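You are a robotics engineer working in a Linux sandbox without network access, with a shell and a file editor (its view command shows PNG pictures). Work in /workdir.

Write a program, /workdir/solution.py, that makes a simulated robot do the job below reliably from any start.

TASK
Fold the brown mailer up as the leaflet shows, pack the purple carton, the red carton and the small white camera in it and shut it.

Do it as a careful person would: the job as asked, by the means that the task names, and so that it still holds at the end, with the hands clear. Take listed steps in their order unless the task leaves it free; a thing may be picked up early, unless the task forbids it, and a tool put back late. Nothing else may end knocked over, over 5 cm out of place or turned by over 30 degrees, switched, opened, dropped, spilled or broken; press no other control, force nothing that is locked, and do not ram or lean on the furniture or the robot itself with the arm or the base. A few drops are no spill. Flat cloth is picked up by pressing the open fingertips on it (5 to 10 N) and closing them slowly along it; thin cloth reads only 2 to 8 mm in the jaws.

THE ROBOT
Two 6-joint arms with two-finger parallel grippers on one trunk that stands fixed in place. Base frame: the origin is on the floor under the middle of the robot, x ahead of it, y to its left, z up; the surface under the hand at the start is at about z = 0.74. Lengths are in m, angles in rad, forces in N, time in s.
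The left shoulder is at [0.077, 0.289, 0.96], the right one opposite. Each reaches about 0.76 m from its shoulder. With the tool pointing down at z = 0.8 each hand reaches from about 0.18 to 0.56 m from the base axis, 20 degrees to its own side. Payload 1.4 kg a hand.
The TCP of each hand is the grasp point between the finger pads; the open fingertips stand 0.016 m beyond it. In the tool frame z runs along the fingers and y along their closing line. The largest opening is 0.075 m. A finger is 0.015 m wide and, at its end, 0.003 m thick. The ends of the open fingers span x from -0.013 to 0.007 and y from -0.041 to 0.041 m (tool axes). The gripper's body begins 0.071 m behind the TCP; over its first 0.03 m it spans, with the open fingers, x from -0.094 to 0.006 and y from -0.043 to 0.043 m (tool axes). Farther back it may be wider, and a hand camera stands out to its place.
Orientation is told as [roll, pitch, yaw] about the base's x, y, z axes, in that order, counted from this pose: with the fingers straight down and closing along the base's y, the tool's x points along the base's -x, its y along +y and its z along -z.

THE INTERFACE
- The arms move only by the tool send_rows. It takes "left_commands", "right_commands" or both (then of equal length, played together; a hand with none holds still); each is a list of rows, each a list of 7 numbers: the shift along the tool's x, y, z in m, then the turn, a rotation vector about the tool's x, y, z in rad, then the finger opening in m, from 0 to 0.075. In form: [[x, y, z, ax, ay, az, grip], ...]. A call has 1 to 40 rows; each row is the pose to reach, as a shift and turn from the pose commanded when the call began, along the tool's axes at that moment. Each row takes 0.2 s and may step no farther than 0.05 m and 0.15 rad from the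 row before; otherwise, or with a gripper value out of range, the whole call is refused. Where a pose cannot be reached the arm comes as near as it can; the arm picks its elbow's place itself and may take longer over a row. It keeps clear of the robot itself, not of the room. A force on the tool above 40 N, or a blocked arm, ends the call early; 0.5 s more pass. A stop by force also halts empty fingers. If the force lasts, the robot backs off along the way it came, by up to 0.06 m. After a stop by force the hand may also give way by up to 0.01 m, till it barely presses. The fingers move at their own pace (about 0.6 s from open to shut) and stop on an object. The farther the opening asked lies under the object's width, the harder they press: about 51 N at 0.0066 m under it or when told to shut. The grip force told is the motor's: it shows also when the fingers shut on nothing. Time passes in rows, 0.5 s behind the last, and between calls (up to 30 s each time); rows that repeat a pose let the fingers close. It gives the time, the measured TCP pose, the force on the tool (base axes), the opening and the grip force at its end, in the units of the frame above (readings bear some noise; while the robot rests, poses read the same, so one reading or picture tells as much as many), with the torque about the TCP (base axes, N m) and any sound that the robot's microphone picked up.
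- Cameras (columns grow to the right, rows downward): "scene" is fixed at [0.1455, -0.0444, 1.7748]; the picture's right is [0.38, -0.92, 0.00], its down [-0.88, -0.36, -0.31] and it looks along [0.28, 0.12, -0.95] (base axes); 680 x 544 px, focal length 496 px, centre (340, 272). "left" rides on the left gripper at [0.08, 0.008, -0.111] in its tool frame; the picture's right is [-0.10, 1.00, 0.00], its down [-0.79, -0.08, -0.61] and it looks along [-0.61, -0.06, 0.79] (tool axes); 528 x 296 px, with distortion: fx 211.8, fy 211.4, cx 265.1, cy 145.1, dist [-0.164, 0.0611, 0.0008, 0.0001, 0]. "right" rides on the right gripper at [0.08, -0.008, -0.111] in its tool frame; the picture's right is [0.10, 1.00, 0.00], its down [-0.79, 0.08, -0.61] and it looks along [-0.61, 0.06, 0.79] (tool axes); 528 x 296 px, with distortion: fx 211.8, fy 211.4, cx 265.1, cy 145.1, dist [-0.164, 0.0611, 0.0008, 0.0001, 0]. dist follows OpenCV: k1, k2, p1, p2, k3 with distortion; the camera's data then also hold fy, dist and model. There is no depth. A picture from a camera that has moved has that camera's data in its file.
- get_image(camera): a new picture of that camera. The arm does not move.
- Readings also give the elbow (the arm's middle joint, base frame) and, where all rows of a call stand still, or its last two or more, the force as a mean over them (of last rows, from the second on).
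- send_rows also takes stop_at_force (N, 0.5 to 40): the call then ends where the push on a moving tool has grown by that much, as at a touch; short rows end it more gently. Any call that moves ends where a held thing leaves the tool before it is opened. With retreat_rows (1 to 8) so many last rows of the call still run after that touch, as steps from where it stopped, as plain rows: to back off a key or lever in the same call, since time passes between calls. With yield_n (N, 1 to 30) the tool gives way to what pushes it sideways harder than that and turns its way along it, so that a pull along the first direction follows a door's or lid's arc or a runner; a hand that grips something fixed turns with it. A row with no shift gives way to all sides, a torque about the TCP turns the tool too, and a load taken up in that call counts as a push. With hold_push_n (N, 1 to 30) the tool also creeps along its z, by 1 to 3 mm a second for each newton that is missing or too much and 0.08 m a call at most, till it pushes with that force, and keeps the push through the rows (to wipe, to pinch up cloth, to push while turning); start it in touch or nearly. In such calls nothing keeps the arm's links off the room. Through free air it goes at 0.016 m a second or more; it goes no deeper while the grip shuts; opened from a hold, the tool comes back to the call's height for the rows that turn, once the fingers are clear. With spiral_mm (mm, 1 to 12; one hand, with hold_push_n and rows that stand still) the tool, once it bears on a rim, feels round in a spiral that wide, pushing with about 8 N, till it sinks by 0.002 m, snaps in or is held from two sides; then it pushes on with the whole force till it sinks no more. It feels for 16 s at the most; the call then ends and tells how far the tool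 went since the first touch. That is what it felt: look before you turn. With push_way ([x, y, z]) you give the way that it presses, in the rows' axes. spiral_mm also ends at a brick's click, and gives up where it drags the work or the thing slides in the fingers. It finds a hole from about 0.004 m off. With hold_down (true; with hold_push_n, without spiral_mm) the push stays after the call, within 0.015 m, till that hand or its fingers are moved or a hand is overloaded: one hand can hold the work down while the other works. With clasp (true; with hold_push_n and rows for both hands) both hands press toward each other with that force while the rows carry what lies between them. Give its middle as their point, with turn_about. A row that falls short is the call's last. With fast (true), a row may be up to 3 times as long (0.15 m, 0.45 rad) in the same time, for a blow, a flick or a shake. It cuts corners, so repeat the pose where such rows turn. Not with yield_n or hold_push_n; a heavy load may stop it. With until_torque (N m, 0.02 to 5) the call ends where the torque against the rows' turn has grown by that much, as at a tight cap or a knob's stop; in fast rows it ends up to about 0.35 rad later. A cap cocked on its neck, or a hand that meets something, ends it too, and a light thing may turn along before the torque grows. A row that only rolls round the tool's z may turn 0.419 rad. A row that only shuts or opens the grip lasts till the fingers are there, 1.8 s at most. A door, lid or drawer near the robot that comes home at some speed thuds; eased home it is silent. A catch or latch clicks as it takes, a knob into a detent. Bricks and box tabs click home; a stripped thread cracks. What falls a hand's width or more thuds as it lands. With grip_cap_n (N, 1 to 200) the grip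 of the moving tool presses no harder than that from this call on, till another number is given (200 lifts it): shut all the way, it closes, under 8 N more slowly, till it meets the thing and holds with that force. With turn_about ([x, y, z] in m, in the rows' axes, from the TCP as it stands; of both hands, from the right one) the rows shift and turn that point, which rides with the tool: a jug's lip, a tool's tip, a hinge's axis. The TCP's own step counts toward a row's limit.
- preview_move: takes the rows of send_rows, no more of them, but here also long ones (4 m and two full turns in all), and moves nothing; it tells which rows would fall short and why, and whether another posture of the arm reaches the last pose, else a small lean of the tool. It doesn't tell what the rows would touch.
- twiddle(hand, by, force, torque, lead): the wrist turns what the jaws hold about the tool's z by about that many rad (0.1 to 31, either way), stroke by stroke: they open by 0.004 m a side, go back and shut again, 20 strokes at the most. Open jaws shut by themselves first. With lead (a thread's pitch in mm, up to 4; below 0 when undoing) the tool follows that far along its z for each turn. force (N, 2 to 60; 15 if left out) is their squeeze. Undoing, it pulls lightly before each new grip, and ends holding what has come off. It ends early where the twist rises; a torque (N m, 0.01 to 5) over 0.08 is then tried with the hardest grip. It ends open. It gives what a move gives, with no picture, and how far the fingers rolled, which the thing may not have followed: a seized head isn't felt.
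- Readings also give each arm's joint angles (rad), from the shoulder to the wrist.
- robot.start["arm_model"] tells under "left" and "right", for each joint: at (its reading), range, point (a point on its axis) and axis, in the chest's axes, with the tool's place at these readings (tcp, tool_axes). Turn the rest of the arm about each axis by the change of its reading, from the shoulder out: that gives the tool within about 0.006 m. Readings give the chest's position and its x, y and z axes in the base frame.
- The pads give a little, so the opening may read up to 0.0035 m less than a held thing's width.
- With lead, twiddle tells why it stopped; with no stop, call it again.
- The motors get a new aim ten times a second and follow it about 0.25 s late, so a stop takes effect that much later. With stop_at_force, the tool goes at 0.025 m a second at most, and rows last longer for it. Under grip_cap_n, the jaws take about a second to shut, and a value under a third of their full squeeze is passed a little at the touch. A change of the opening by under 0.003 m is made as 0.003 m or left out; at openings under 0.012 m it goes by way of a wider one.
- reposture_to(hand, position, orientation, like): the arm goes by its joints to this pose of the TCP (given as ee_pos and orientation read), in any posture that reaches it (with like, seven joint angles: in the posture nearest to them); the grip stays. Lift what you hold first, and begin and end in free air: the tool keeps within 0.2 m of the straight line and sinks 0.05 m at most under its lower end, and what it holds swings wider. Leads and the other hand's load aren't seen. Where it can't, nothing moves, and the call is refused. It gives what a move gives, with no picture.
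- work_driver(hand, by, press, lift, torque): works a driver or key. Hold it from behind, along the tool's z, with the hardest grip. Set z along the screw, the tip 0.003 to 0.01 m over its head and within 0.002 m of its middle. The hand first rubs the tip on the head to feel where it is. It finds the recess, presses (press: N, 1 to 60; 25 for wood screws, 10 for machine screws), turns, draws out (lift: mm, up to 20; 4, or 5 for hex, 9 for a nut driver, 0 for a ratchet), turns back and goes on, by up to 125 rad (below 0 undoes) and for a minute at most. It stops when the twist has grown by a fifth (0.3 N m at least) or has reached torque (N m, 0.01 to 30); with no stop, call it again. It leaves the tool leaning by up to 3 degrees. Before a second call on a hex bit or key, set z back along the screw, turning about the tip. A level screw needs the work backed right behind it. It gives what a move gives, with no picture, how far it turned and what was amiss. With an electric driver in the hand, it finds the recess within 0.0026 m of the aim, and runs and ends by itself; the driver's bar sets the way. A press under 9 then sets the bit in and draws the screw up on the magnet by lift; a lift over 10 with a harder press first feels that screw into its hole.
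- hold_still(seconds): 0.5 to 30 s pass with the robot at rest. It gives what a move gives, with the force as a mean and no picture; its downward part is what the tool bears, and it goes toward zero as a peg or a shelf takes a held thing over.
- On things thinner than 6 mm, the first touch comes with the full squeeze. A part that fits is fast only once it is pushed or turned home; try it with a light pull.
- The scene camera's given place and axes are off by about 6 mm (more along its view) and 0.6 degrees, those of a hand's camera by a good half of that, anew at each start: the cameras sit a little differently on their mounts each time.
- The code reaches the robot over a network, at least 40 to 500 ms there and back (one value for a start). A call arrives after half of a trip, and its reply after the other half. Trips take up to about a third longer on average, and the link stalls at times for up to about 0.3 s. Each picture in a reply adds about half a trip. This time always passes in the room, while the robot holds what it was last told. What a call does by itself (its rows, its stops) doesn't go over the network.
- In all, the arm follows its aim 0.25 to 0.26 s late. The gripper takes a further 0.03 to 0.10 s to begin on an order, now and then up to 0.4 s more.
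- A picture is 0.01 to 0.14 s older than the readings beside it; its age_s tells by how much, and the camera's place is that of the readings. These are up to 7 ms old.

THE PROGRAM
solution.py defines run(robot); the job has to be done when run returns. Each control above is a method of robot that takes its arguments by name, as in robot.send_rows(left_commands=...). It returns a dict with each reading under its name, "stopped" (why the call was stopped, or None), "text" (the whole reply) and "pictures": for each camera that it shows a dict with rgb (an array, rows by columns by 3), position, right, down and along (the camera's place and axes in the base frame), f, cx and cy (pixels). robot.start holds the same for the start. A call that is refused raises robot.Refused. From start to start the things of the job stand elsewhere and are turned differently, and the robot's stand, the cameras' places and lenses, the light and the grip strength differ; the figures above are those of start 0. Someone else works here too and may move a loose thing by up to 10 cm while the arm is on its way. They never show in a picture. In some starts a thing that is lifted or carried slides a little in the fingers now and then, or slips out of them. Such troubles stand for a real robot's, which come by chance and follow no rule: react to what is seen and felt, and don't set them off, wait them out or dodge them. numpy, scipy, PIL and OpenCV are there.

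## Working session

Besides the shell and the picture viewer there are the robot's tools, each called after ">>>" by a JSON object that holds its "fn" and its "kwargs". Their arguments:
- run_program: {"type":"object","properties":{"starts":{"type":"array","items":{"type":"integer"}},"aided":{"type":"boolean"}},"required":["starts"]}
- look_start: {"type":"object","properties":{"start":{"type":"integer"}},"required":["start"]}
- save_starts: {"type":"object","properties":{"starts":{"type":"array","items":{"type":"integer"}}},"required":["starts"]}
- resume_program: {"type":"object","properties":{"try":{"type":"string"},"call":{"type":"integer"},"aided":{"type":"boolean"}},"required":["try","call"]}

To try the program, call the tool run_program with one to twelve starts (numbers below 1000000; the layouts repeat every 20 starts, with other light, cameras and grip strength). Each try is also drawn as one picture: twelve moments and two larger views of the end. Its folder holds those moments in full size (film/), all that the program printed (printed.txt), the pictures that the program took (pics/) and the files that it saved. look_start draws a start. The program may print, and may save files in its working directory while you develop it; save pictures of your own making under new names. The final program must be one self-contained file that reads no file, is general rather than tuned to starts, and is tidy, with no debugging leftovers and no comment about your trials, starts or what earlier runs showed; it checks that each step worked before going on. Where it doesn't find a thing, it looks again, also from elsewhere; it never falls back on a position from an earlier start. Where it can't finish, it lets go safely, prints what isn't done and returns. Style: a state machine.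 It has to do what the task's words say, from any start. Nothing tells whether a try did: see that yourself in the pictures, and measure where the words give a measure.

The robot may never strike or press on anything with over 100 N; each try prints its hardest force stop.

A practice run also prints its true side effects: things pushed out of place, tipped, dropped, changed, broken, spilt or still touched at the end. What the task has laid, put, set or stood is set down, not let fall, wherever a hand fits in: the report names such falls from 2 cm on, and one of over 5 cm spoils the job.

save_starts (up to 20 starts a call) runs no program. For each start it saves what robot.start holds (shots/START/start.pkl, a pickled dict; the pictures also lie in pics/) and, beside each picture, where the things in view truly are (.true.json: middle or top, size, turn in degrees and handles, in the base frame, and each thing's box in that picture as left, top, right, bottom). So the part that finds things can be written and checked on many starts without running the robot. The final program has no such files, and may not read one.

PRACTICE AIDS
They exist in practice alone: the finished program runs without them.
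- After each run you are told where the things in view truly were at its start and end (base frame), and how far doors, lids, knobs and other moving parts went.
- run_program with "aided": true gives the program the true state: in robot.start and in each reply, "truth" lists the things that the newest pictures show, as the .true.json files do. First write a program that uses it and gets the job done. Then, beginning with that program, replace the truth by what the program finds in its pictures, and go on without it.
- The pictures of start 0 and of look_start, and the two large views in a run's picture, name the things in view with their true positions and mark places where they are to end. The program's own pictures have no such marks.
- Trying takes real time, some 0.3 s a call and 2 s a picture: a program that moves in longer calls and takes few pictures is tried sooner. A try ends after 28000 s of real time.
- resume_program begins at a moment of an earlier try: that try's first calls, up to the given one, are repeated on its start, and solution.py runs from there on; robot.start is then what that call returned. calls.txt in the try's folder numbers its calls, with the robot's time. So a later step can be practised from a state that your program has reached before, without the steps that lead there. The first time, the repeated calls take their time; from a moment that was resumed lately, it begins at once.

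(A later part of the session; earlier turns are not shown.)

```bash
cd /workdir && cat src/d_calib.py src/e_cell.py
```

```text
# ---------------------------------------------------------------- pictures

class View:
    """A picture with the place of its camera."""

    def __init__(self, picture, hand=None):
        self.rgb, self.hand = picture["rgb"], hand
        self.focal = np.array([picture["f"], picture.get("fy", picture["f"])])
        self.centre = np.array([picture["cx"], picture["cy"]])
        self.dist = np.array(picture.get("dist", np.zeros(5)))
        u, _, v = np.linalg.svd(np.array([picture["right"], picture["down"], picture["along"]]).T)
        self.given = pose(picture["position"], u @ v)
        if hand:
            self.joints, self.width = hand.joints + hand.bend(hand.joints, hand.heading), hand.width
            self.seat = inverse(hand.chain.forward(hand.joints)) @ self.given
        self.place = self.expected()
        logs = np.log(cv2.GaussianBlur(self.rgb.astype(np.float32), (0, 0), 0.8) + 4)
        self.light = logs.mean(axis=2)
        self.warmth = logs @ np.float32([1, -1.5, 0.5])     # higher on card than on the table, in light and shade
        self.yellow = logs[..., 0] - logs[..., 2]
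        self.free = ~self.own_gripper()

    def expected(self):
        if not self.hand:
            return self.given
        return self.hand.chain.forward(self.joints + self.hand.offset) @ self.seat @ nudge(self.hand.mount)

    def project(self, points, place=None):
        local = carry(inverse(self.place if place is None else place), points)
        depth = np.maximum(local[..., 2], 1e-3)
        x, y = local[..., 0] / depth, local[..., 1] / depth
        k1, k2, p1, p2, _ = self.dist
        r2 = np.minimum(x * x + y * y, 9.0)
        scale = 1 + k1 * r2 + k2 * r2 * r2
        flat = np.stack([x * scale + 2 * p1 * x * y + p2 * (r2 + 2 * x * x),
                         y * scale + p1 * (r2 + 2 * y * y) + 2 * p2 * x * y], axis=-1)
        return np.clip(flat * self.focal + self.centre, -5000, 5000)

    def shows(self, pixels):
        """Which of these pixels are in the picture and not on the camera's own gripper."""
        seen = np.all((pixels > 6) & (pixels < np.array(self.free.shape[::-1]) - 6), axis=-1)
        seen[seen] = self.free[pixels[seen, 1].astype(int), pixels[seen, 0].astype(int)]
        return seen

    def own_gripper(self):
        """Mask of the pixels that the camera's own gripper covers."""
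        mask = np.zeros(self.rgb.shape[:2], np.uint8)
        if self.hand:
            for sign in (1, -1):
                finger = np.array([(7, 0, 16), (7, 3, 16), (-8, 0, 16), (7, 0, -70), (7, 27, -60), (-94, 0, -60),
                                   (-94, 25, -60), (7, 27, -75)]) * MM
                pixels = self.project((finger + [0, self.width / 2, 0]) * [1, sign, 1], self.seat @ nudge(self.hand.mount))
                cv2.fillConvexPoly(mask, cv2.convexHull(pixels.astype(np.int32)), 1)
            mask[222:, 130:400] = 1
            mask = cv2.dilate(mask, np.ones((17, 17), np.uint8))
        return mask > 0


def sample(image, pixels):
    return map_coordinates(image, [pixels[..., 1], pixels[..., 0]], order=1, mode="nearest")


def blank_rim():
    """Points along the rim of the flat blank, and their outward directions."""
    outlines = [(outline / MM).astype(np.float32) for *_, outline in PANELS.values()]
    points, normals = [], []
    for outline in outlines:
        for a, b in zip(outline, np.roll(outline, -1, axis=0)):
            count = max(1, int(np.linalg.norm(b - a) / 4))
            normal = unit([b[1] - a[1], a[0] - b[0]])
            for point in a + (b - a) * ((np.arange(count) + 0.5) / count)[:, None]:
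                if all(cv2.pointPolygonTest(other, tuple(point + normal * out), False) < 0
                       for other in outlines for out in (2, 5, 8)):
                    points.append([*point, CARD])
                    normals.append([*normal, 0])
    return np.array(points) * MM, np.array(normals)


RIM, RIM_OUT = blank_rim()
STEP_KERNEL = np.r_[np.linspace(0.4, 1, 8), 0, -np.linspace(1, 0.4, 8)] / 5.6


def find_steps(image, pixels, normals, radius, highest):
    """Offset along each normal, and height, of the best downward step in an image."""
    along = np.arange(-radius - 4, radius + 4.01, 0.5)
    tangents = normals[:, ::-1] * [-1, 1]
    profile = 0
    for aside in (-2, 0, 2):
        line = (pixels + aside * tangents)[:, None] + normals[:, None] * along[:, None]
        profile = profile + sample(image, line) / 3
    steps = np.lib.stride_tricks.sliding_window_view(profile, len(STEP_KERNEL), axis=1) @ STEP_KERNEL
    steps[steps > highest] = 0
    along = along[8:-8]
    best = (steps * np.exp(-(along / radius) ** 2 / 2)).argmax(axis=1)
    height = steps[np.arange(len(best)), best]
    weight = np.maximum(steps - 0.7 * height[:, None], 0) * (np.abs(along - along[best][:, None]) < 2.1)
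    return (weight * along).sum(axis=1) / (weight.sum(axis=1) + 1e-9), height


def search_blank(view):
    """Rough pose of the flat blank as this picture has it, and the share of its rim that shows there."""
    cell, reach = 0.004, 4
    xs, ys = np.arange(-0.1, 0.95, cell), np.arange(-0.6, 0.7, cell)
    pixels = view.project(grid(xs, ys)).astype(np.float32)
    warmth = cv2.GaussianBlur(cv2.remap(view.warmth, pixels[..., 0], pixels[..., 1], cv2.INTER_LINEAR), (0, 0), 1)
    seen = view.shows(pixels)
    steps = []
    for angle in np.arange(16) * np.pi / 8:
        shift = np.round(np.array([np.cos(angle), np.sin(angle)]) * reach).astype(int)
        step = np.roll(warmth, shift, (0, 1)) - np.roll(warmth, -shift, (0, 1))
        valid = np.roll(seen, shift, (0, 1)) & np.roll(seen, -shift, (0, 1))
        steps.append(np.where(valid, np.where(step < 0.17, np.clip(step / 0.06, -0.5, 1), 0) - 0.2, 0).astype(np.float32))
    rows, columns = slice(65, 175), slice(90, 230)      # where the mailer's middle may lie
    best = (-1, None)
    for yaw in np.radians(np.arange(-45, 46, 3)):
        cells = np.round(RIM[::2] @ rot_z(yaw).T / cell).astype(int)
        ways = np.round((np.arctan2(RIM_OUT[::2, 1], RIM_OUT[::2, 0]) + yaw) * 8 / np.pi).astype(int) % 16
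        score = sum(steps[way][rows.start + i:rows.stop + i, columns.start + j:columns.stop + j]
                    for (i, j, _), way in zip(cells, ways)) / len(cells)
        i, j = np.unravel_index(score.argmax(), score.shape)
        if score[i, j] > best[0]:
            best = (score[i, j], on_table(xs[rows][i], ys[columns][j], yaw))
    return best[::-1]


def fit_to_blank(view, blank):
    """The camera's place in the frame of the flat blank, how sure that is, and the number of rim points that agree."""
    start = inverse(blank) @ view.place
    change = np.zeros(6)
    for radius in (14, 14, 10, 7, 5, 4, 3, 3):
        place = start @ nudge(change)
        pixels = view.project(RIM, place)
        tangents = view.project(RIM + np.cross(RIM_OUT, [0, 0, MM]), place) - pixels
        normals = tangents[:, ::-1] * [1, -1] / (np.linalg.norm(tangents, axis=1)[:, None] + 1e-9)
        normals *= np.sign(((view.project(RIM + RIM_OUT * MM, place) - pixels) * normals).sum(axis=1))[:, None]
        seen = view.shows(pixels)
        offsets, heights = find_steps(view.warmth, pixels, normals, radius, 0.16)
        seen &= heights > 0.03
        slopes = np.stack([((view.project(RIM, start @ nudge(change + d * 1e-4)) - pixels) * normals).sum(axis=1) / 1e-4
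                           for d in np.eye(6)], axis=1)
        prior = np.diag(1 / np.repeat([0.01, 0.05], 3) ** 2) * radius ** 2 / 4
        weights = seen * 1.0
        for _ in range(6):
            knowledge = slopes.T @ (weights[:, None] * slopes)
            step = np.linalg.solve(knowledge + prior, slopes.T @ (weights * offsets) - prior @ change)
            misses = offsets - slopes @ step
            weights = seen / (1 + (4 * misses / radius) ** 2)
        change += step
    spread = np.linalg.inv(knowledge / 9 + prior * 0.01)
    return start @ nudge(change), spread, int((seen & (np.abs(misses) < 1)).sum())


FINGERTIP = np.array([6, 0.7, 16]) * MM       # the corner that stands highest in the hand's picture


def find_fingertips(views):
    """Pixels of the two fingertips, which stay dark in all of a hand's pictures."""
    view = views[0]
    bright = np.max([cv2.GaussianBlur(v.rgb[..., 0].astype(np.float32), (0, 0), 0.6) for v in views], axis=0)
    found = []
    for sign in (1, -1):
        point = (FINGERTIP + [0, view.width / 2, 0]) * [1, sign, 1]
        left, top = np.round(view.project(point, view.seat)).astype(int) - 20
        patch = cv2.resize(bright[top:top + 52, left:left + 40], None, fx=4, fy=4, interpolation=cv2.INTER_CUBIC)
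        dark = np.percentile(patch[-40:], 15)
        rows = np.percentile(patch[:80], 30)
        _, labels = cv2.connectedComponents((patch < 0.55 * dark + 0.45 * rows).astype(np.uint8))
        counts = np.bincount(labels[-8:].ravel(), minlength=2)
        ys, xs = np.nonzero(labels == 1 + counts[1:].argmax())
        if len(ys) > 500 and ys.min() > 4:
            apex = np.array([xs[ys < ys.min() + 6].mean(), ys.min()])
            found.append((point, (apex + 0.5) / 4 - 0.5 + [left, top]))
    return found


def blank_in(sighting):
    """The pose of the flat blank that a sighting gives."""
    view, place, _ = sighting
    seen = view.expected() @ inverse(place)
    return on_table(*seen[:2, 3], rotvec(seen[:3, :3])[2])


def apart(a, b):
    """How far the rim of the mailer moves, in mm, between two poses of it."""
    step = gap(a, b)
    return (np.linalg.norm(step[:3]) + 0.15 * np.linalg.norm(step[3:])) / MM


def calibrate(hands, sightings, blank):
    """Fit joint offsets, camera mounts and the blank's pose to the sightings of the blank. Returns that pose."""
    tips = {hand: find_fingertips([view for view, *_ in sightings if view.hand is hand]) for hand in hands}
    seats = {view.hand: view for view, *_ in sightings}
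    weights = [np.linalg.inv(np.linalg.cholesky(spread + np.diag(np.repeat([0.001, 0.002], 3) ** 2)))
               for _, _, spread in sightings]
    usual = np.r_[[0.1, 0.1, 0.3], np.tile(np.repeat([0.03, 0.03, 0.003, 0.006], 3), len(hands))]

    def apply(values):
        for hand, part in zip(hands, values[3:].reshape(-1, 12)):
            hand.offset, hand.mount = part[:6], part[6:]
        return blank @ nudge([values[0], values[1], 0, 0, 0, values[2]])

    def misses(scaled):
        base = apply(scaled * usual)
        result = [scaled]
        result += [weight @ gap(view.expected(), base @ place) for (view, place, _), weight in zip(sightings, weights)]
        result += [(pixel - seats[hand].project(point, seats[hand].seat @ nudge(hand.mount))) / 0.7
                   for hand in hands for point, pixel in tips[hand]]
        return np.concatenate(result)

    return apply(least_squares(misses, np.zeros(len(usual)), loss="soft_l1", f_scale=2, ftol=1e-4).x * usual)


def grid(xs, ys, height=0.0):
    return np.stack([*np.meshgrid(xs, ys, indexing="ij"), np.full((len(xs), len(ys)), TABLE + height)], axis=-1)


def usual(view, image, points):
    """The median of an image over those of the points that the view shows."""
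    pixels = view.project(points)
    return np.median(sample(image, pixels[view.shows(pixels)]))


def free_beside(view, blank):
    """How far the table is free from the middle of the flat blank towards the side of the view's hand."""
    aside = np.arange(0.255, 0.37, 0.002)
    ground = grid(np.arange(0.31, 0.39, 0.004), blank[1, 3] + view.hand.sign * aside, 0.02)
    pixels = view.project(ground)
    seen = view.shows(pixels) & (np.abs(carry(inverse(blank), ground)[..., 1]) > 0.255)
    warmer = seen * (sample(view.warmth, pixels) - usual(view, view.warmth, carry(blank, RIM + 0.012 * RIM_OUT)))
    taken = warmer > max(0.05, 0.4 * np.percentile(warmer, 97))
    share = np.convolve(taken.sum(axis=0) / np.maximum(seen.sum(axis=0), 5), np.ones(5) / 5, "same")
    return aside[share > 0.5].min(initial=aside[-1])


def choose_place(view, blank, lane):
    """Where to work: in the middle of the lane and within good reach, with the lid clear of anything white behind it."""
    cell = 0.002
    xs, ys = np.arange(0.45, 0.78, cell), blank[1, 3] + np.arange(-0.1, 0.25, cell)
    pixels = view.project(grid(xs, ys))
    card = usual(view, view.yellow, carry(blank, RIM - 0.01 * RIM_OUT))
    white = view.shows(pixels) & (sample(view.yellow, pixels) < card - 0.25) & (ys > blank[1, 3] + 0.06)
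    blocked = np.maximum.accumulate(cv2.morphologyEx(white.astype(np.uint8), cv2.MORPH_OPEN, np.ones((7, 7))), axis=0)
    room = np.minimum(cv2.distanceTransform(1 - blocked, cv2.DIST_L2, 3) * cell / MM, 99)

    def place(nearer, aside, yaw):
        return on_table((402 - 0.5 * yaw - nearer) * MM, lane + aside * MM, yaw * DEG)

    def cost(option):
        rim = carry(place(*option), RIM[RIM[:, 0] > 0.15])
        clear = sample(room, (rim[:, 1::-1] - [ys[0], xs[0]]) / cell).min()
        return np.abs(option) @ (0.2, 0.2, 0.5) + 4 * max(0, 8 - clear)

    return place(*min(product((0, 6, 12), range(0, -17, -4), range(0, -17, -1)), key=cost))


# ---------------------------------------------------------------- the work place

def tool_axes(sign, ahead, inward, yaw, pitch=0):
    """Fingers turned by yaw about the vertical, tilted to point ahead and inward, then pitched on; mirrored if sign is -1."""
    return rot([0, -pitch * DEG, 0]) @ rot(np.array([-sign * inward, -ahead, 0]) * DEG) @ rot_z(sign * yaw * DEG) @ DOWN


class Way(NamedTuple):
    """A way point, told for the left side in mm, degrees and N."""

    tip: Sequence                   # the middle between the fingertips, or the end of one finger's pad
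    angles: Sequence                # ahead, inward, yaw and, if given, pitch
    opening: float = 0
    finger: int = 0                 # 1 or -1: which finger the tip is
    push: Sequence = (0, 0, 0)
    grip: float = None              # the opening asked for, where the jaws are to squeeze
    twist: Sequence = (0, 0, 0)     # torque about the tip, in N mm

    def up(self, height):
        return self._replace(tip=np.add(self.tip, (0, 0, height)))

    def back(self, length):
        return self._replace(tip=self.tip - tool_axes(1, *self.angles)[:, 2] * length)

    def within(self, frame, sign):
        """Tool pose, opening and wrench in the base frame."""
        axes = tool_axes(sign, *self.angles)
        lever = axes @ [0, sign * self.finger * self.opening / 2, 16] * MM
        point, force, twist = np.array([self.tip, self.push, self.twist], float) * [1, sign, 1]
        wrench = np.array([force, np.cross(lever, force) + sign * twist * MM]) @ frame[:3, :3].T
        return frame @ pose(point * MM - lever, axes), (self.opening if self.grip is None else self.grip) * MM, wrench.ravel()


def stance(frame, sign, *way):
    return Way(*way).within(frame, sign)


ROOM = on_table(0, 0, 0)
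LOOK = Way((-55, 150, 135), (4, 12, 0), 75)
OVERVIEWS = [Way((330, 130, 200), (0, 0, 0), 75), Way((400, 150, 200), (15, 5, 0), 75), Way((300, 220, 200), (0, 10, -30), 75)]
SURVEY = [Way(tip, angles, 75) for tip, angles in [
    ((-20, 130, 150), (0, 0, 0)), ((40, 130, 65), (0, 20, -70)), ((40, 120, 75), (0, 42, -70)),
    ((0, 130, 70), (11, 4, 40)), ((-40, 110, 90), (13, 15, -20))]] + [LOOK]


class Cell:
    """The robot, the mailer and what is known of them."""

    def __init__(self, robot):
        self.arms = Arms(robot)
        self.left, self.right = self.arms.hands["left"], self.arms.hands["right"]
        self.both = (self.left, self.right)
        self.box = self.pinned = None
        self.angles = {}

    def sight(self):
        """Each hand's sighting of the flat blank, if it has one: its view, the camera's place over the blank and how sure that is."""
        sightings = []
        for hand in self.both:
            view = self.arms.look(hand.side)
            place, spread, count = fit_to_blank(view, self.box) if self.box is not None else (None, None, 0)
            if count < 150:
                anew = fit_to_blank(view, search_blank(view)[0])
                place, spread, count = anew if anew[2] > 1.1 * count else (place, spread, count)
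            self.log('sight', hand.side, count)
            if count > 90:
                sightings.append((view, place, spread))
        return sightings

    def log(self, *words):
        pass

    def go(self, ways, speed=0.2, frame=None, **options):
        """Move hands along way points: tuples of stance()'s arguments, each told for the hand's own side."""
        frame = self.box if frame is None else frame
        frames = frame if isinstance(frame, dict) else dict.fromkeys(ways, frame)
        paths = {hand: [stance(frames[hand], hand.sign, *point) for point in points] for hand, points in ways.items()}
        self.arms.move(paths, speed, **options)

    def settle(self, hand, way, frame=None):
        self.arms.settle(hand, way.within(self.box if frame is None else frame, hand.sign))

    def pinch(self, hand, way, force, frame=None):
        """Shut the jaws at a way point with this force, and wait till they stand still."""
        for _ in range(4):
            before = hand.width
            self.go({hand: [way]}, 0.06, frame, grip_cap_n=force, rest=1)
            if hand.width < 0.004 or before - hand.width < 0.001:
                break

    def reaches(self, hand, way):
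        return hand.reaches(way.within(self.box, hand.sign)[0])

    def note(self, tag):
        pass
```

```bash
cd /workdir && cat src/f_steps.py
```

```text
# ---------------------------------------------------------------- folding

GRIP, LIGHT = 12, 5
PRESS = 22      # N with which one hand holds the mailer down
AHEAD, OUT, UP = np.eye(3)


def resistance(angle, length):
    """Torque in N mm that folds a crease of this length, in mm, to an angle."""
    return 1.4 * length * min(angle + 10, 0.44 * angle + 24) * DEG


def on_panel(name, point, **angles):
    """Where a point of the flat blank is once it is folded, in mm."""
    frames = panel_frames(np.eye(4), {key.replace("_", " "): angle for key, angle in angles.items()})
    return carry(frames[name], np.array([*point, CARD / 2]) * MM) / MM


class Flap:
    """A flap that lies on the table, told for the left side; crease is the point of it next to the working finger."""

    def __init__(self, crease, outward, reach, length, aside):
        self.crease, self.outward = np.array([*crease, 0.0]), outward
        self.reach, self.length, self.aside = reach, length, aside
        self.finger = 1 if outward[1] else -1

    def along(self, angle):
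        return self.outward * np.cos(angle * DEG) + UP * np.sin(angle * DEG)

    def onward(self, angle):
        return self.along(angle + 90)

    def spot(self, angle, radius, crease=None):
        """A point on the flap's outer face."""
        crease = self.crease + UP * CARD / 2 if crease is None else crease
        return crease + self.along(angle) * radius - self.onward(angle) * CARD / 2

    def tilt(self, lead, share=0):
        """The tool's angles with a pad facing the flap; lead tilts the fingertip towards the crease."""
        aside = np.interp(share, (0, 1), self.aside)
        return (aside, lead, 0) if self.finger > 0 else (lead, aside, -90)

    def contact(self, angle, radius, force, crease=None):
        """Way point that bears on the flap: the pad under its edge at first, later the fingertip on its face."""
        share = min(1, angle / 100)
        lead = 10 + 18 * share
        under = self.spot(angle, self.reach, crease) - UP * min(16, 0.013 * self.reach * angle)
        tip = under + np.clip((angle - 45) / 40, 0, 1) * (self.spot(angle, radius, crease) - under)
        slope = min(90 - angle, lead + 22)
        push = self.along(180 - slope) * force / np.sin((slope + angle) * DEG)
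        return Way(tip + 2 * UP, self.tilt(lead, min(1, 1.5 * share)), 60 - 38 * share, self.finger, push)


FRONT_WALL = Flap((-61.5, 55), -AHEAD, 70.5, 200, (12, 30))
BACK_EAR = Flap((90, 99.7), OUT, 56.3, 66, (20, 20))

# The inner fingertip's way while it rolls a side: u, v, z, ahead, lead, opening, inward and downward push.
# It starts close to the top crease, which would otherwise stay straight.
ROLL = np.array([
    (-10, 215, 75, 22, 33, 0, 0.5, -0.5), (-10, 193, 101, 22, 33, 0, 1, -0.3), (-10, 159, 113, 22, 36, 0, 1.3, 0),
    (-10, 125, 106, 22, 38, 12, 1.4, 0), (-10, 103, 91.5, 22, 38, 24, 2, 0.5), (-10, 96.4, 88.6, 22, 38, 24, 5, 4),
    (-10, 91, 85, 22, 38, 24, 6, 6), (-10, 86, 78.5, 22, 38, 24, 5, 9), (-8, 57, 77, 22, 16, 50, 2, 4),
    (-4, 57, 60, 25, 14, 50, 1.5, 4), (2, 60, 44, 29, 10, 46, 1.5, 2), (14, 72, 32, 35, 5, 33, 1.5, 0.5), (29, 89.8, 27, 42, 1, 15, 1.5, 0)])


# Where the holding hand stands: on the flat mailer, between the ears of its side, and clear of the rising back wall.
PIN_FLAT, PIN_EARS, PIN_WALLS = Way((0, 15, 4), (0, 45, 0)), Way((18, 47, 4), (0, 22, 0)), Way((0, 20, 4), (14, 32, -90))


class Folder(Cell):
    def pin(self, hand, way):
        """Hold the mailer's bottom down with the closed fingers; only then does the other hand let go of it."""
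        before = self.pinned
        turn = way.angles[2]
        self.go({hand: [Way((way.tip[0], way.tip[1] + 50, 118), (10, 20, turn * 0.6)), way.up(56), way.up(10)]})
        self.go({hand: [way]}, 0.06)
        self.hold(hand, way._replace(push=-PRESS * UP))
        if before:
            self.unpin(before)

    def hold(self, hand, way):
        self.pinned = (hand, way, self.box)
        self.go({hand: [way]}, 0.06)

    def unpin(self, pinned):
        hand, hold, frame = pinned
        eased = hold._replace(push=(0, 0, 0))
        self.go({hand: [eased, eased.up(25), eased.up(70), Way((-10, 110, 122), (12, 17, 0.6 * hold.angles[2]))]}, frame=frame)

    def work(self, hand, points, speed, brace=0.55, rigid=False, **options):
        """Move one hand while the other, which holds the mailer, pushes back; with a rigid grip it also turns back."""
        holder, hold, frame = self.pinned
        counter = []
        for point in (Way(*point) for point in points):
            push = brace * np.multiply(point.push, (-1, 1, 0))
            twist = rigid * np.cross(np.multiply(point.tip, (1, -1, 1)) - hold.tip, push) * UP
            counter.append(hold._replace(push=hold.push + push, twist=hold.twist + twist))
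        self.go({hand: points, holder: counter}, speed, {hand: self.box, holder: frame}, **options)

    def where(self, hand, finger=0):
        """Where a fingertip is on the mailer, told for the left side in mm."""
        return carry(inverse(self.box) @ hand.pose, [0, hand.sign * finger * hand.width / 2, 0.016]) / MM * [1, hand.sign, 1]

    def towing(self):
        """Where both hands' fingertips stand to draw the mailer over the table."""
        return Way((np.clip(440 - self.box[0, 3] / MM, -30, 50), 62, 4), (0, 28, 0))

    def slide(self, targets):
        """Draw the mailer over the table through these poses."""
        touch = self.towing()._replace(push=-10 * UP)
        self.go({hand: [self.towing().up(12)] for hand in self.both})
        self.go({hand: [self.towing(), touch] for hand in self.both}, 0.06)

        def fingertips():
            return np.array([carry(hand.pose, [0, 0, 0.016]) for hand in self.both])

        held = carry(inverse(self.box), fingertips())
        for target in np.repeat(targets, 3, axis=0):
            misses = carry(target, held) - fingertips()
            if np.linalg.norm(misses[:, :2], axis=1).max() < 0.004:
                continue
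            drags = [4.6 * miss / max(np.linalg.norm(miss), 0.008) @ target[:3, :3] * (1, hand.sign, 0)
                     for hand, miss in zip(self.both, misses)]
            for frame in (self.box, target):
                self.go({hand: [touch._replace(push=touch.push + drag)] for hand, drag in zip(self.both, drags)}, 0.08, frame)
            (left, right), (from_left, from_right) = fingertips(), held
            yaw = np.arctan2(*(left - right)[1::-1]) - np.arctan2(*(from_left - from_right)[1::-1])
            self.box = on_table(*((left + right) / 2 - rot_z(yaw) @ held.mean(axis=0))[:2], yaw)
        eased = [Way(self.where(hand), touch.angles) for hand in self.both]
        self.go({hand: [way._replace(push=touch.push), way, way.up(60)] for hand, way in zip(self.both, eased)}, 0.12)

    def shove(self, hand, u, start, end):
        """Push what lies on the table outward with the closed fingers."""
        for ahead in range(22, 50, 4):
            begin = Way((u, start, 9), (ahead, 0, 0))
            above = begin._replace(tip=(u - 30, start + 15, 75))
            if all(self.reaches(hand, way) for way in (above, begin.up(35))):
                break
        self.go({hand: [above, begin.up(35)]})
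        self.go({hand: [begin, begin._replace(tip=(u, end, 9), push=1.5 * OUT), begin._replace(tip=(u, end - 8, 11))]}, 0.06)
        self.go({hand: [above]})

    def side_flap(self, hand):
        """The inner wall of a flat side, worked on far enough ahead to keep the hand's camera off the robot's shelf."""
        x = carry(self.box, (0, 0.255 * hand.sign, 0))[0] / MM
        return Flap((np.clip(372 - x, -10, 25), 181.5), OUT, 68.5, 116, (12, 22))

    def abut(self, hand, flap, span, force):
        """Slide a pad over the table up to a flat flap's edge."""
        edge = flap.spot(0, flap.reach) + 2.5 * UP
        landing = Way(edge + 9 * flap.outward, flap.tilt(7), span, flap.finger)
        self.go({hand: [landing.up(40), landing.up(10)]})
        self.work(hand, [landing, landing._replace(push=-3 * UP)], 0.06)
        abutting = landing._replace(tip=edge, push=-3 * UP - force * flap.outward)
        self.work(hand, [abutting], 0.03)
        self.trace(hand, ['edge'], abutting, 0)
        return landing, abutting

    def flick(self, hand, flap):
        """Raise a small flat flap by the friction of a pad on its edge."""
        landing, abutting = self.abut(hand, flap, 50, 5)
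        lifted = abutting._replace(tip=flap.spot(34, flap.reach) + 2 * UP, push=-4 * flap.along(24))
        self.work(hand, [lifted], 0.2)
        self.trace(hand, ['lifted'], lifted, 0)
        self.go({hand: [landing.up(36)]})

    def prise(self, hand, flap):
        """Raise a flat flap: one finger stands at its crease, the other grips its edge and is rocked up."""
        span, shut = 75, 50
        pivot = flap.spot(0, flap.reach + 7 - span) + (CARD + 1.5) * UP

        def rocked(lead, press=0, grip=None):
            return Way(pivot, flap.tilt(lead), span if grip is None else span - 6, -flap.finger, -press * UP, grip)

        outside = Way(flap.spot(0, flap.reach + 7) + 2 * UP, flap.tilt(7), span, flap.finger)
        self.go({hand: [outside.up(40), outside.up(10)]})
        self.go({hand: [outside, outside._replace(push=-12 * UP)]}, 0.06)
        table = self.where(hand, flap.finger)[2]
        self.go({hand: [outside.up(4), rocked(-3).up(3), rocked(-3), rocked(-3, 18)]}, 0.06)
        touch = (self.where(hand, -flap.finger)[2] - table) / span / DEG + 0.4
        held = 0
        for _ in range(4):
            self.go({hand: [rocked(touch, 18)]}, 0.03)
            self.go({hand: [rocked(touch, 18)._replace(grip=shut)] + [rocked(touch - 1, 18)._replace(grip=shut)]}, grip_cap_n=12)
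            width = hand.width / MM
            print('touch %.1f' % touch, self.tip(hand, flap.finger), self.tip(hand, -flap.finger), width, self.news())
            if width < shut + 3:
                touch += 1.2
                self.go({hand: [rocked(-6)._replace(grip=shut).up(3), rocked(-6).up(5), rocked(-3), rocked(-3, 18)]})
                continue
            rock = -22 - 7 * held
            self.go({hand: [rocked(rock, 18, shut)]})
            held += hand.width / MM > shut + 3
            print('  rocked', self.tip(hand, flap.finger), self.tip(hand, -flap.finger), hand.width, self.news())
            free = [rocked(rock, 0, shut).up(1), rocked(rock).up(5), rocked(-8).up(6)]
            if held == 2:
                break
            pivot = pivot - flap.outward * np.clip(flap.reach - 1.5 - width, -3, 6)
            self.go({hand: free + [rocked(-4).up(3)]})
            self.go({hand: [rocked(-3), rocked(-3, 18)]}, 0.06)
        self.go({hand: [rocked(-29, 0, shut).up(1), rocked(-29).up(6), rocked(-20).up(16), rocked(0).up(45)]})
        return held > 0

    def get_under(self, hand, flap):
        outside = Way(flap.spot(0, flap.reach + 9), flap.tilt(9), 60, flap.finger)
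        self.go({hand: [outside.up(45), outside.up(12)]})
        self.go({hand: [outside.up(2)]}, 0.04)

    def drive(self, hand, way, steps, speed=0.08, **options):
        """Follow way(step, extra force), which gives a way point and its direction; the extra force makes up for lag."""
        extra = 0
        for first in range(0, len(steps), 2):
            points, directions = zip(*(way(step, extra) for step in steps[first:first + 2]))
            self.work(hand, points, speed, **options)
            lag = (points[-1].tip - self.where(hand, points[-1].finger)) @ directions[-1]
            extra = np.clip(extra + 0.15 * np.clip(lag, -10, 15), -2, 5)
            self.trace(hand, steps[first:first + 2], points[-1], extra)
        return lag

    def turn_over(self, hand, flap, last, force):
        """Fold a raised flap over to an angle, from which it springs back to about a right angle."""
        radius = flap.reach - 14

        def way(angle, extra):
            return flap.contact(angle, radius, resistance(angle, flap.length) / (radius + 4) + extra), flap.onward(angle)

        self.get_under(hand, flap)
        self.drive(hand, way, np.linspace(12, last, round(last / 28) * 2))
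        self.work(hand, [flap.contact(last, radius, force)], 0.08, rest=12)
        self.note("over*")
        clear = flap.contact(70, radius, 0)
        self.work(hand, [flap.contact(angle, radius, 0) for angle in np.linspace(last, 70, 5)[1:]]
                  + [clear._replace(tip=clear.tip + 8 * flap.outward + 40 * UP)], 0.14)

    def fold_front_ear(self, hand, last):
        """Pinch a front ear from above and turn it right round, so that it springs back to about a right angle."""
        first, wall = self.angles.get(hand.side + " front ear", 0), self.angles["front"]

        def hold(angle, opening, wall):
            return Way(on_panel("left front ear", (-110, 139), front=wall, left_front_ear=angle), (6, 0, min(most, 90 - angle)), opening)

        for most in (64, 58, 52, 46, 40):
            if all(self.reaches(hand, hold(first, 0, wall).up(height)) for height in (0, 60)):
                break
        astride = hold(first, 36 + (64 - most) / 2, wall)
        self.go({hand: [astride.up(60), astride.up(10)]})
        self.settle(hand, astride)
        gripped = max(first, 84 - most)
        self.pinch(hand, hold(gripped, 0, wall + 3), 20)
        self.trace(hand, ['grip'], hold(gripped, 0, wall + 3), 0)
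        self.work(hand, [hold(angle, 0, 85) for angle in np.linspace(gripped, last, 8)[1:]], 0.2, rest=10)
        self.note("ear*")
        self.work(hand, [hold(angle, 0, 85) for angle in (130, 100)] + [hold(88, 24, 85), hold(88, 24, 85).up(55)], 0.2)

    def raise_back_wall(self, hand):
        """Pull the back wall up by its ear, and stay there to hold it. The ear ends turned out, clear of the front one."""

        def hold(angle, extra=0.0, opening=0):
            splay = np.interp(angle, (86, 96, 97), (0, 5, 15))
            point = on_panel("left back ear", (114, 143), back=angle, left_back_ear=90 - splay)
            onward = np.cross(point - (61.5, point[1], CARD / 2), OUT)
            force = (resistance(angle, 200) + 100) / np.linalg.norm(onward) * (angle > 0) + extra
            slip = np.clip(angle - 45, 0, 50) / 50 * np.array([4, 0, -8])      # the ear pivots above the fingertips
            ahead = np.interp(angle, (0, 90), (12, 34))
            angles = (ahead * np.cos(splay * DEG), ahead * np.sin(splay * DEG), -splay)
            return Way(point + slip, angles, opening, 0, force * unit(onward)), unit(onward)

        self.go({hand: [hold(0, 0, 36)[0].up(70), hold(0, 0, 36)[0].up(14)]})
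        self.settle(hand, hold(0, 0, 36)[0].up(-1))
        self.pinch(hand, hold(0)[0].up(-1), GRIP)
        self.trace(hand, ['gripped'], hold(0)[0], 0)
        self.drive(hand, hold, (8, 20, 35, 50, 65, 78, 86, 92))
        for extra in range(5):
            self.work(hand, [hold(96, extra)[0]], 0.08, rest=1)
            self.trace(hand, [96], hold(96)[0], extra)
            if self.where(hand)[0] < 12:
                break
        held = hold(97)[0]._replace(push=(1, 0, -12))
        self.work(hand, [held], 0.1, 0, rest=3)
        self.trace(hand, ['pressed'], held, 0)
        self.pinch(hand, held, 200)
        return held

    def clamp_ears(self, hand):
        """Pinch both ears of one side at once and draw them down, which sets the front wall upright.

        Jaws that stand askew kink the front ear, so that a light grip takes hold of that one.
        """

        def at(u, z, push=0, opening=0, skew=5):
            return Way((u, 99.7 - (70 - u) * np.tan(skew * DEG), z), (22, 0, skew), opening, 0, (0.3 * push, 0, -push))

        across = at(-5, 26, opening=36)
        self.go({hand: [across.up(90), across.up(12)]})
        self.settle(hand, across)
        self.pinch(hand, across._replace(opening=0), LIGHT)
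        self.trace(hand, ['across'], across, 0)
        for way in (at(-1, 19, 6), at(3, 12, 11), at(4, 9, 13)):
            self.work(hand, [way], 0.05, 0, rest=1)
            self.trace(hand, ['down'], way, 0)
        self.pinch(hand, way, 200)
        self.trace(hand, ['hard'], way, 0)
        return at(2, 9, skew=3)._replace(push=(1.5, -1.5, -17))

    def leave_ear(self, hand, held):
        """Let go of the back ear, and turn it in again on the way out."""
        here = Way(self.where(hand), held.angles, 16)
        self.go({hand: [here, here._replace(tip=(24, 108, 54))]}, 0.1)
        self.go({hand: [((26, 82, 52), (30, 0, 10), 16, 0, (0, -1, 0))] * 2 + [((26, 96, 56), (30, 0, 0), 30), ((10, 98, 105), (30, 0, 0), 30)]}, 0.1)

    def lift_side(self, hand):
        """Raise a side flap by its edge till it stays up, and come round to its outer face."""
        flap = self.side_flap(hand)
        u = flap.crease[0]

        def lift(angle, extra):
            outer = np.interp(angle, (10, 25, 50, 105), (0, 6, 16, 60))
            crease = np.array([u, 103.5, CARD / 2]) + 71 * flap.along(outer) + 7 * flap.along(outer + (angle - outer) / 3)
            return flap.contact(angle, 60, 0.5 + angle / 100 + extra, crease), flap.onward(angle)

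        self.get_under(hand, flap)
        self.drive(hand, lift, np.linspace(12, 105, 8))
        self.work(hand, [lift(angle, -1)[0] for angle in (80, 55)] + [((u, 245, z), (22, 15, 0), 45, 1) for z in (80, 112)], 0.14, grip_cap_n=200)
        self.work(hand, [((u, 243, 112), (22, 22, 0), opening) for opening in (20, 0)] + [((u, 240, 72), (22, 30, 0), 0)], 0.14)

    def roll_side(self, hand):
        """Roll a raised side flap over the ears: the inner fingertip folds, the outer one backs the outer wall."""

        def way(step, extra=0.0):
            u, v, z, ahead, lead, opening, inward, down = (np.interp(step, range(len(ROLL)), column) for column in ROLL.T)
            push = -inward * OUT - down * UP
            return Way((u, v, z), (ahead, lead, 0), opening, -1, push + extra * unit(push)), unit(push)

        self.work(hand, [way(step)[0] for step in range(5)], 0.08)
        self.drive(hand, way, np.arange(4.5, len(ROLL) - 0.9, 0.5), 0.05)

    def lock_side(self, hand):
        """Press on a rolled side with the palm and ease its tabs over the slots till they drop in."""

        def pressing(force, opening, lead=0):
            return Way((30, 104.8 - opening / 2, 22), (42, lead, 0), opening, 0, (0, 0, -force), twist=(0, -62 * force, 0))

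        clicks = self.arms.clicks
        for force in (21, 25, 28):
            self.go({hand: [pressing(0, 15, 1), pressing(force, 15, 1)]}, 0.05, rest=4)
            self.trace(hand, ['pressed'], pressing(force, 15), 0)
            self.go({hand: [pressing(force, 12, lead) for lead in (0, -9, 1)]}, 0.011)
            self.trace(hand, ['swept'], pressing(force, 15), 0)
            self.go({hand: [pressing(30, 15, 2)]}, 0.02, rest=12)
            self.trace(hand, ['home'], pressing(force, 15), 0)
            if self.arms.clicks > clicks:
                return pressing(17, 10)._replace(grip=0)
        raise Trouble(f"the tabs of the {hand.side} side do not click in")

    def let_go(self, hand, angles):
        """Open the jaws that hold a wall and draw them out upward."""
        here = Way(self.where(hand), angles, 26)
        self.go({hand: [here._replace(opening=hand.width / MM, grip=0)]}, 0.1)
        self.go({hand: [here, here._replace(tip=(0, 98, 105), angles=(24, 0, 0))]}, 0.12, grip_cap_n=200)
```

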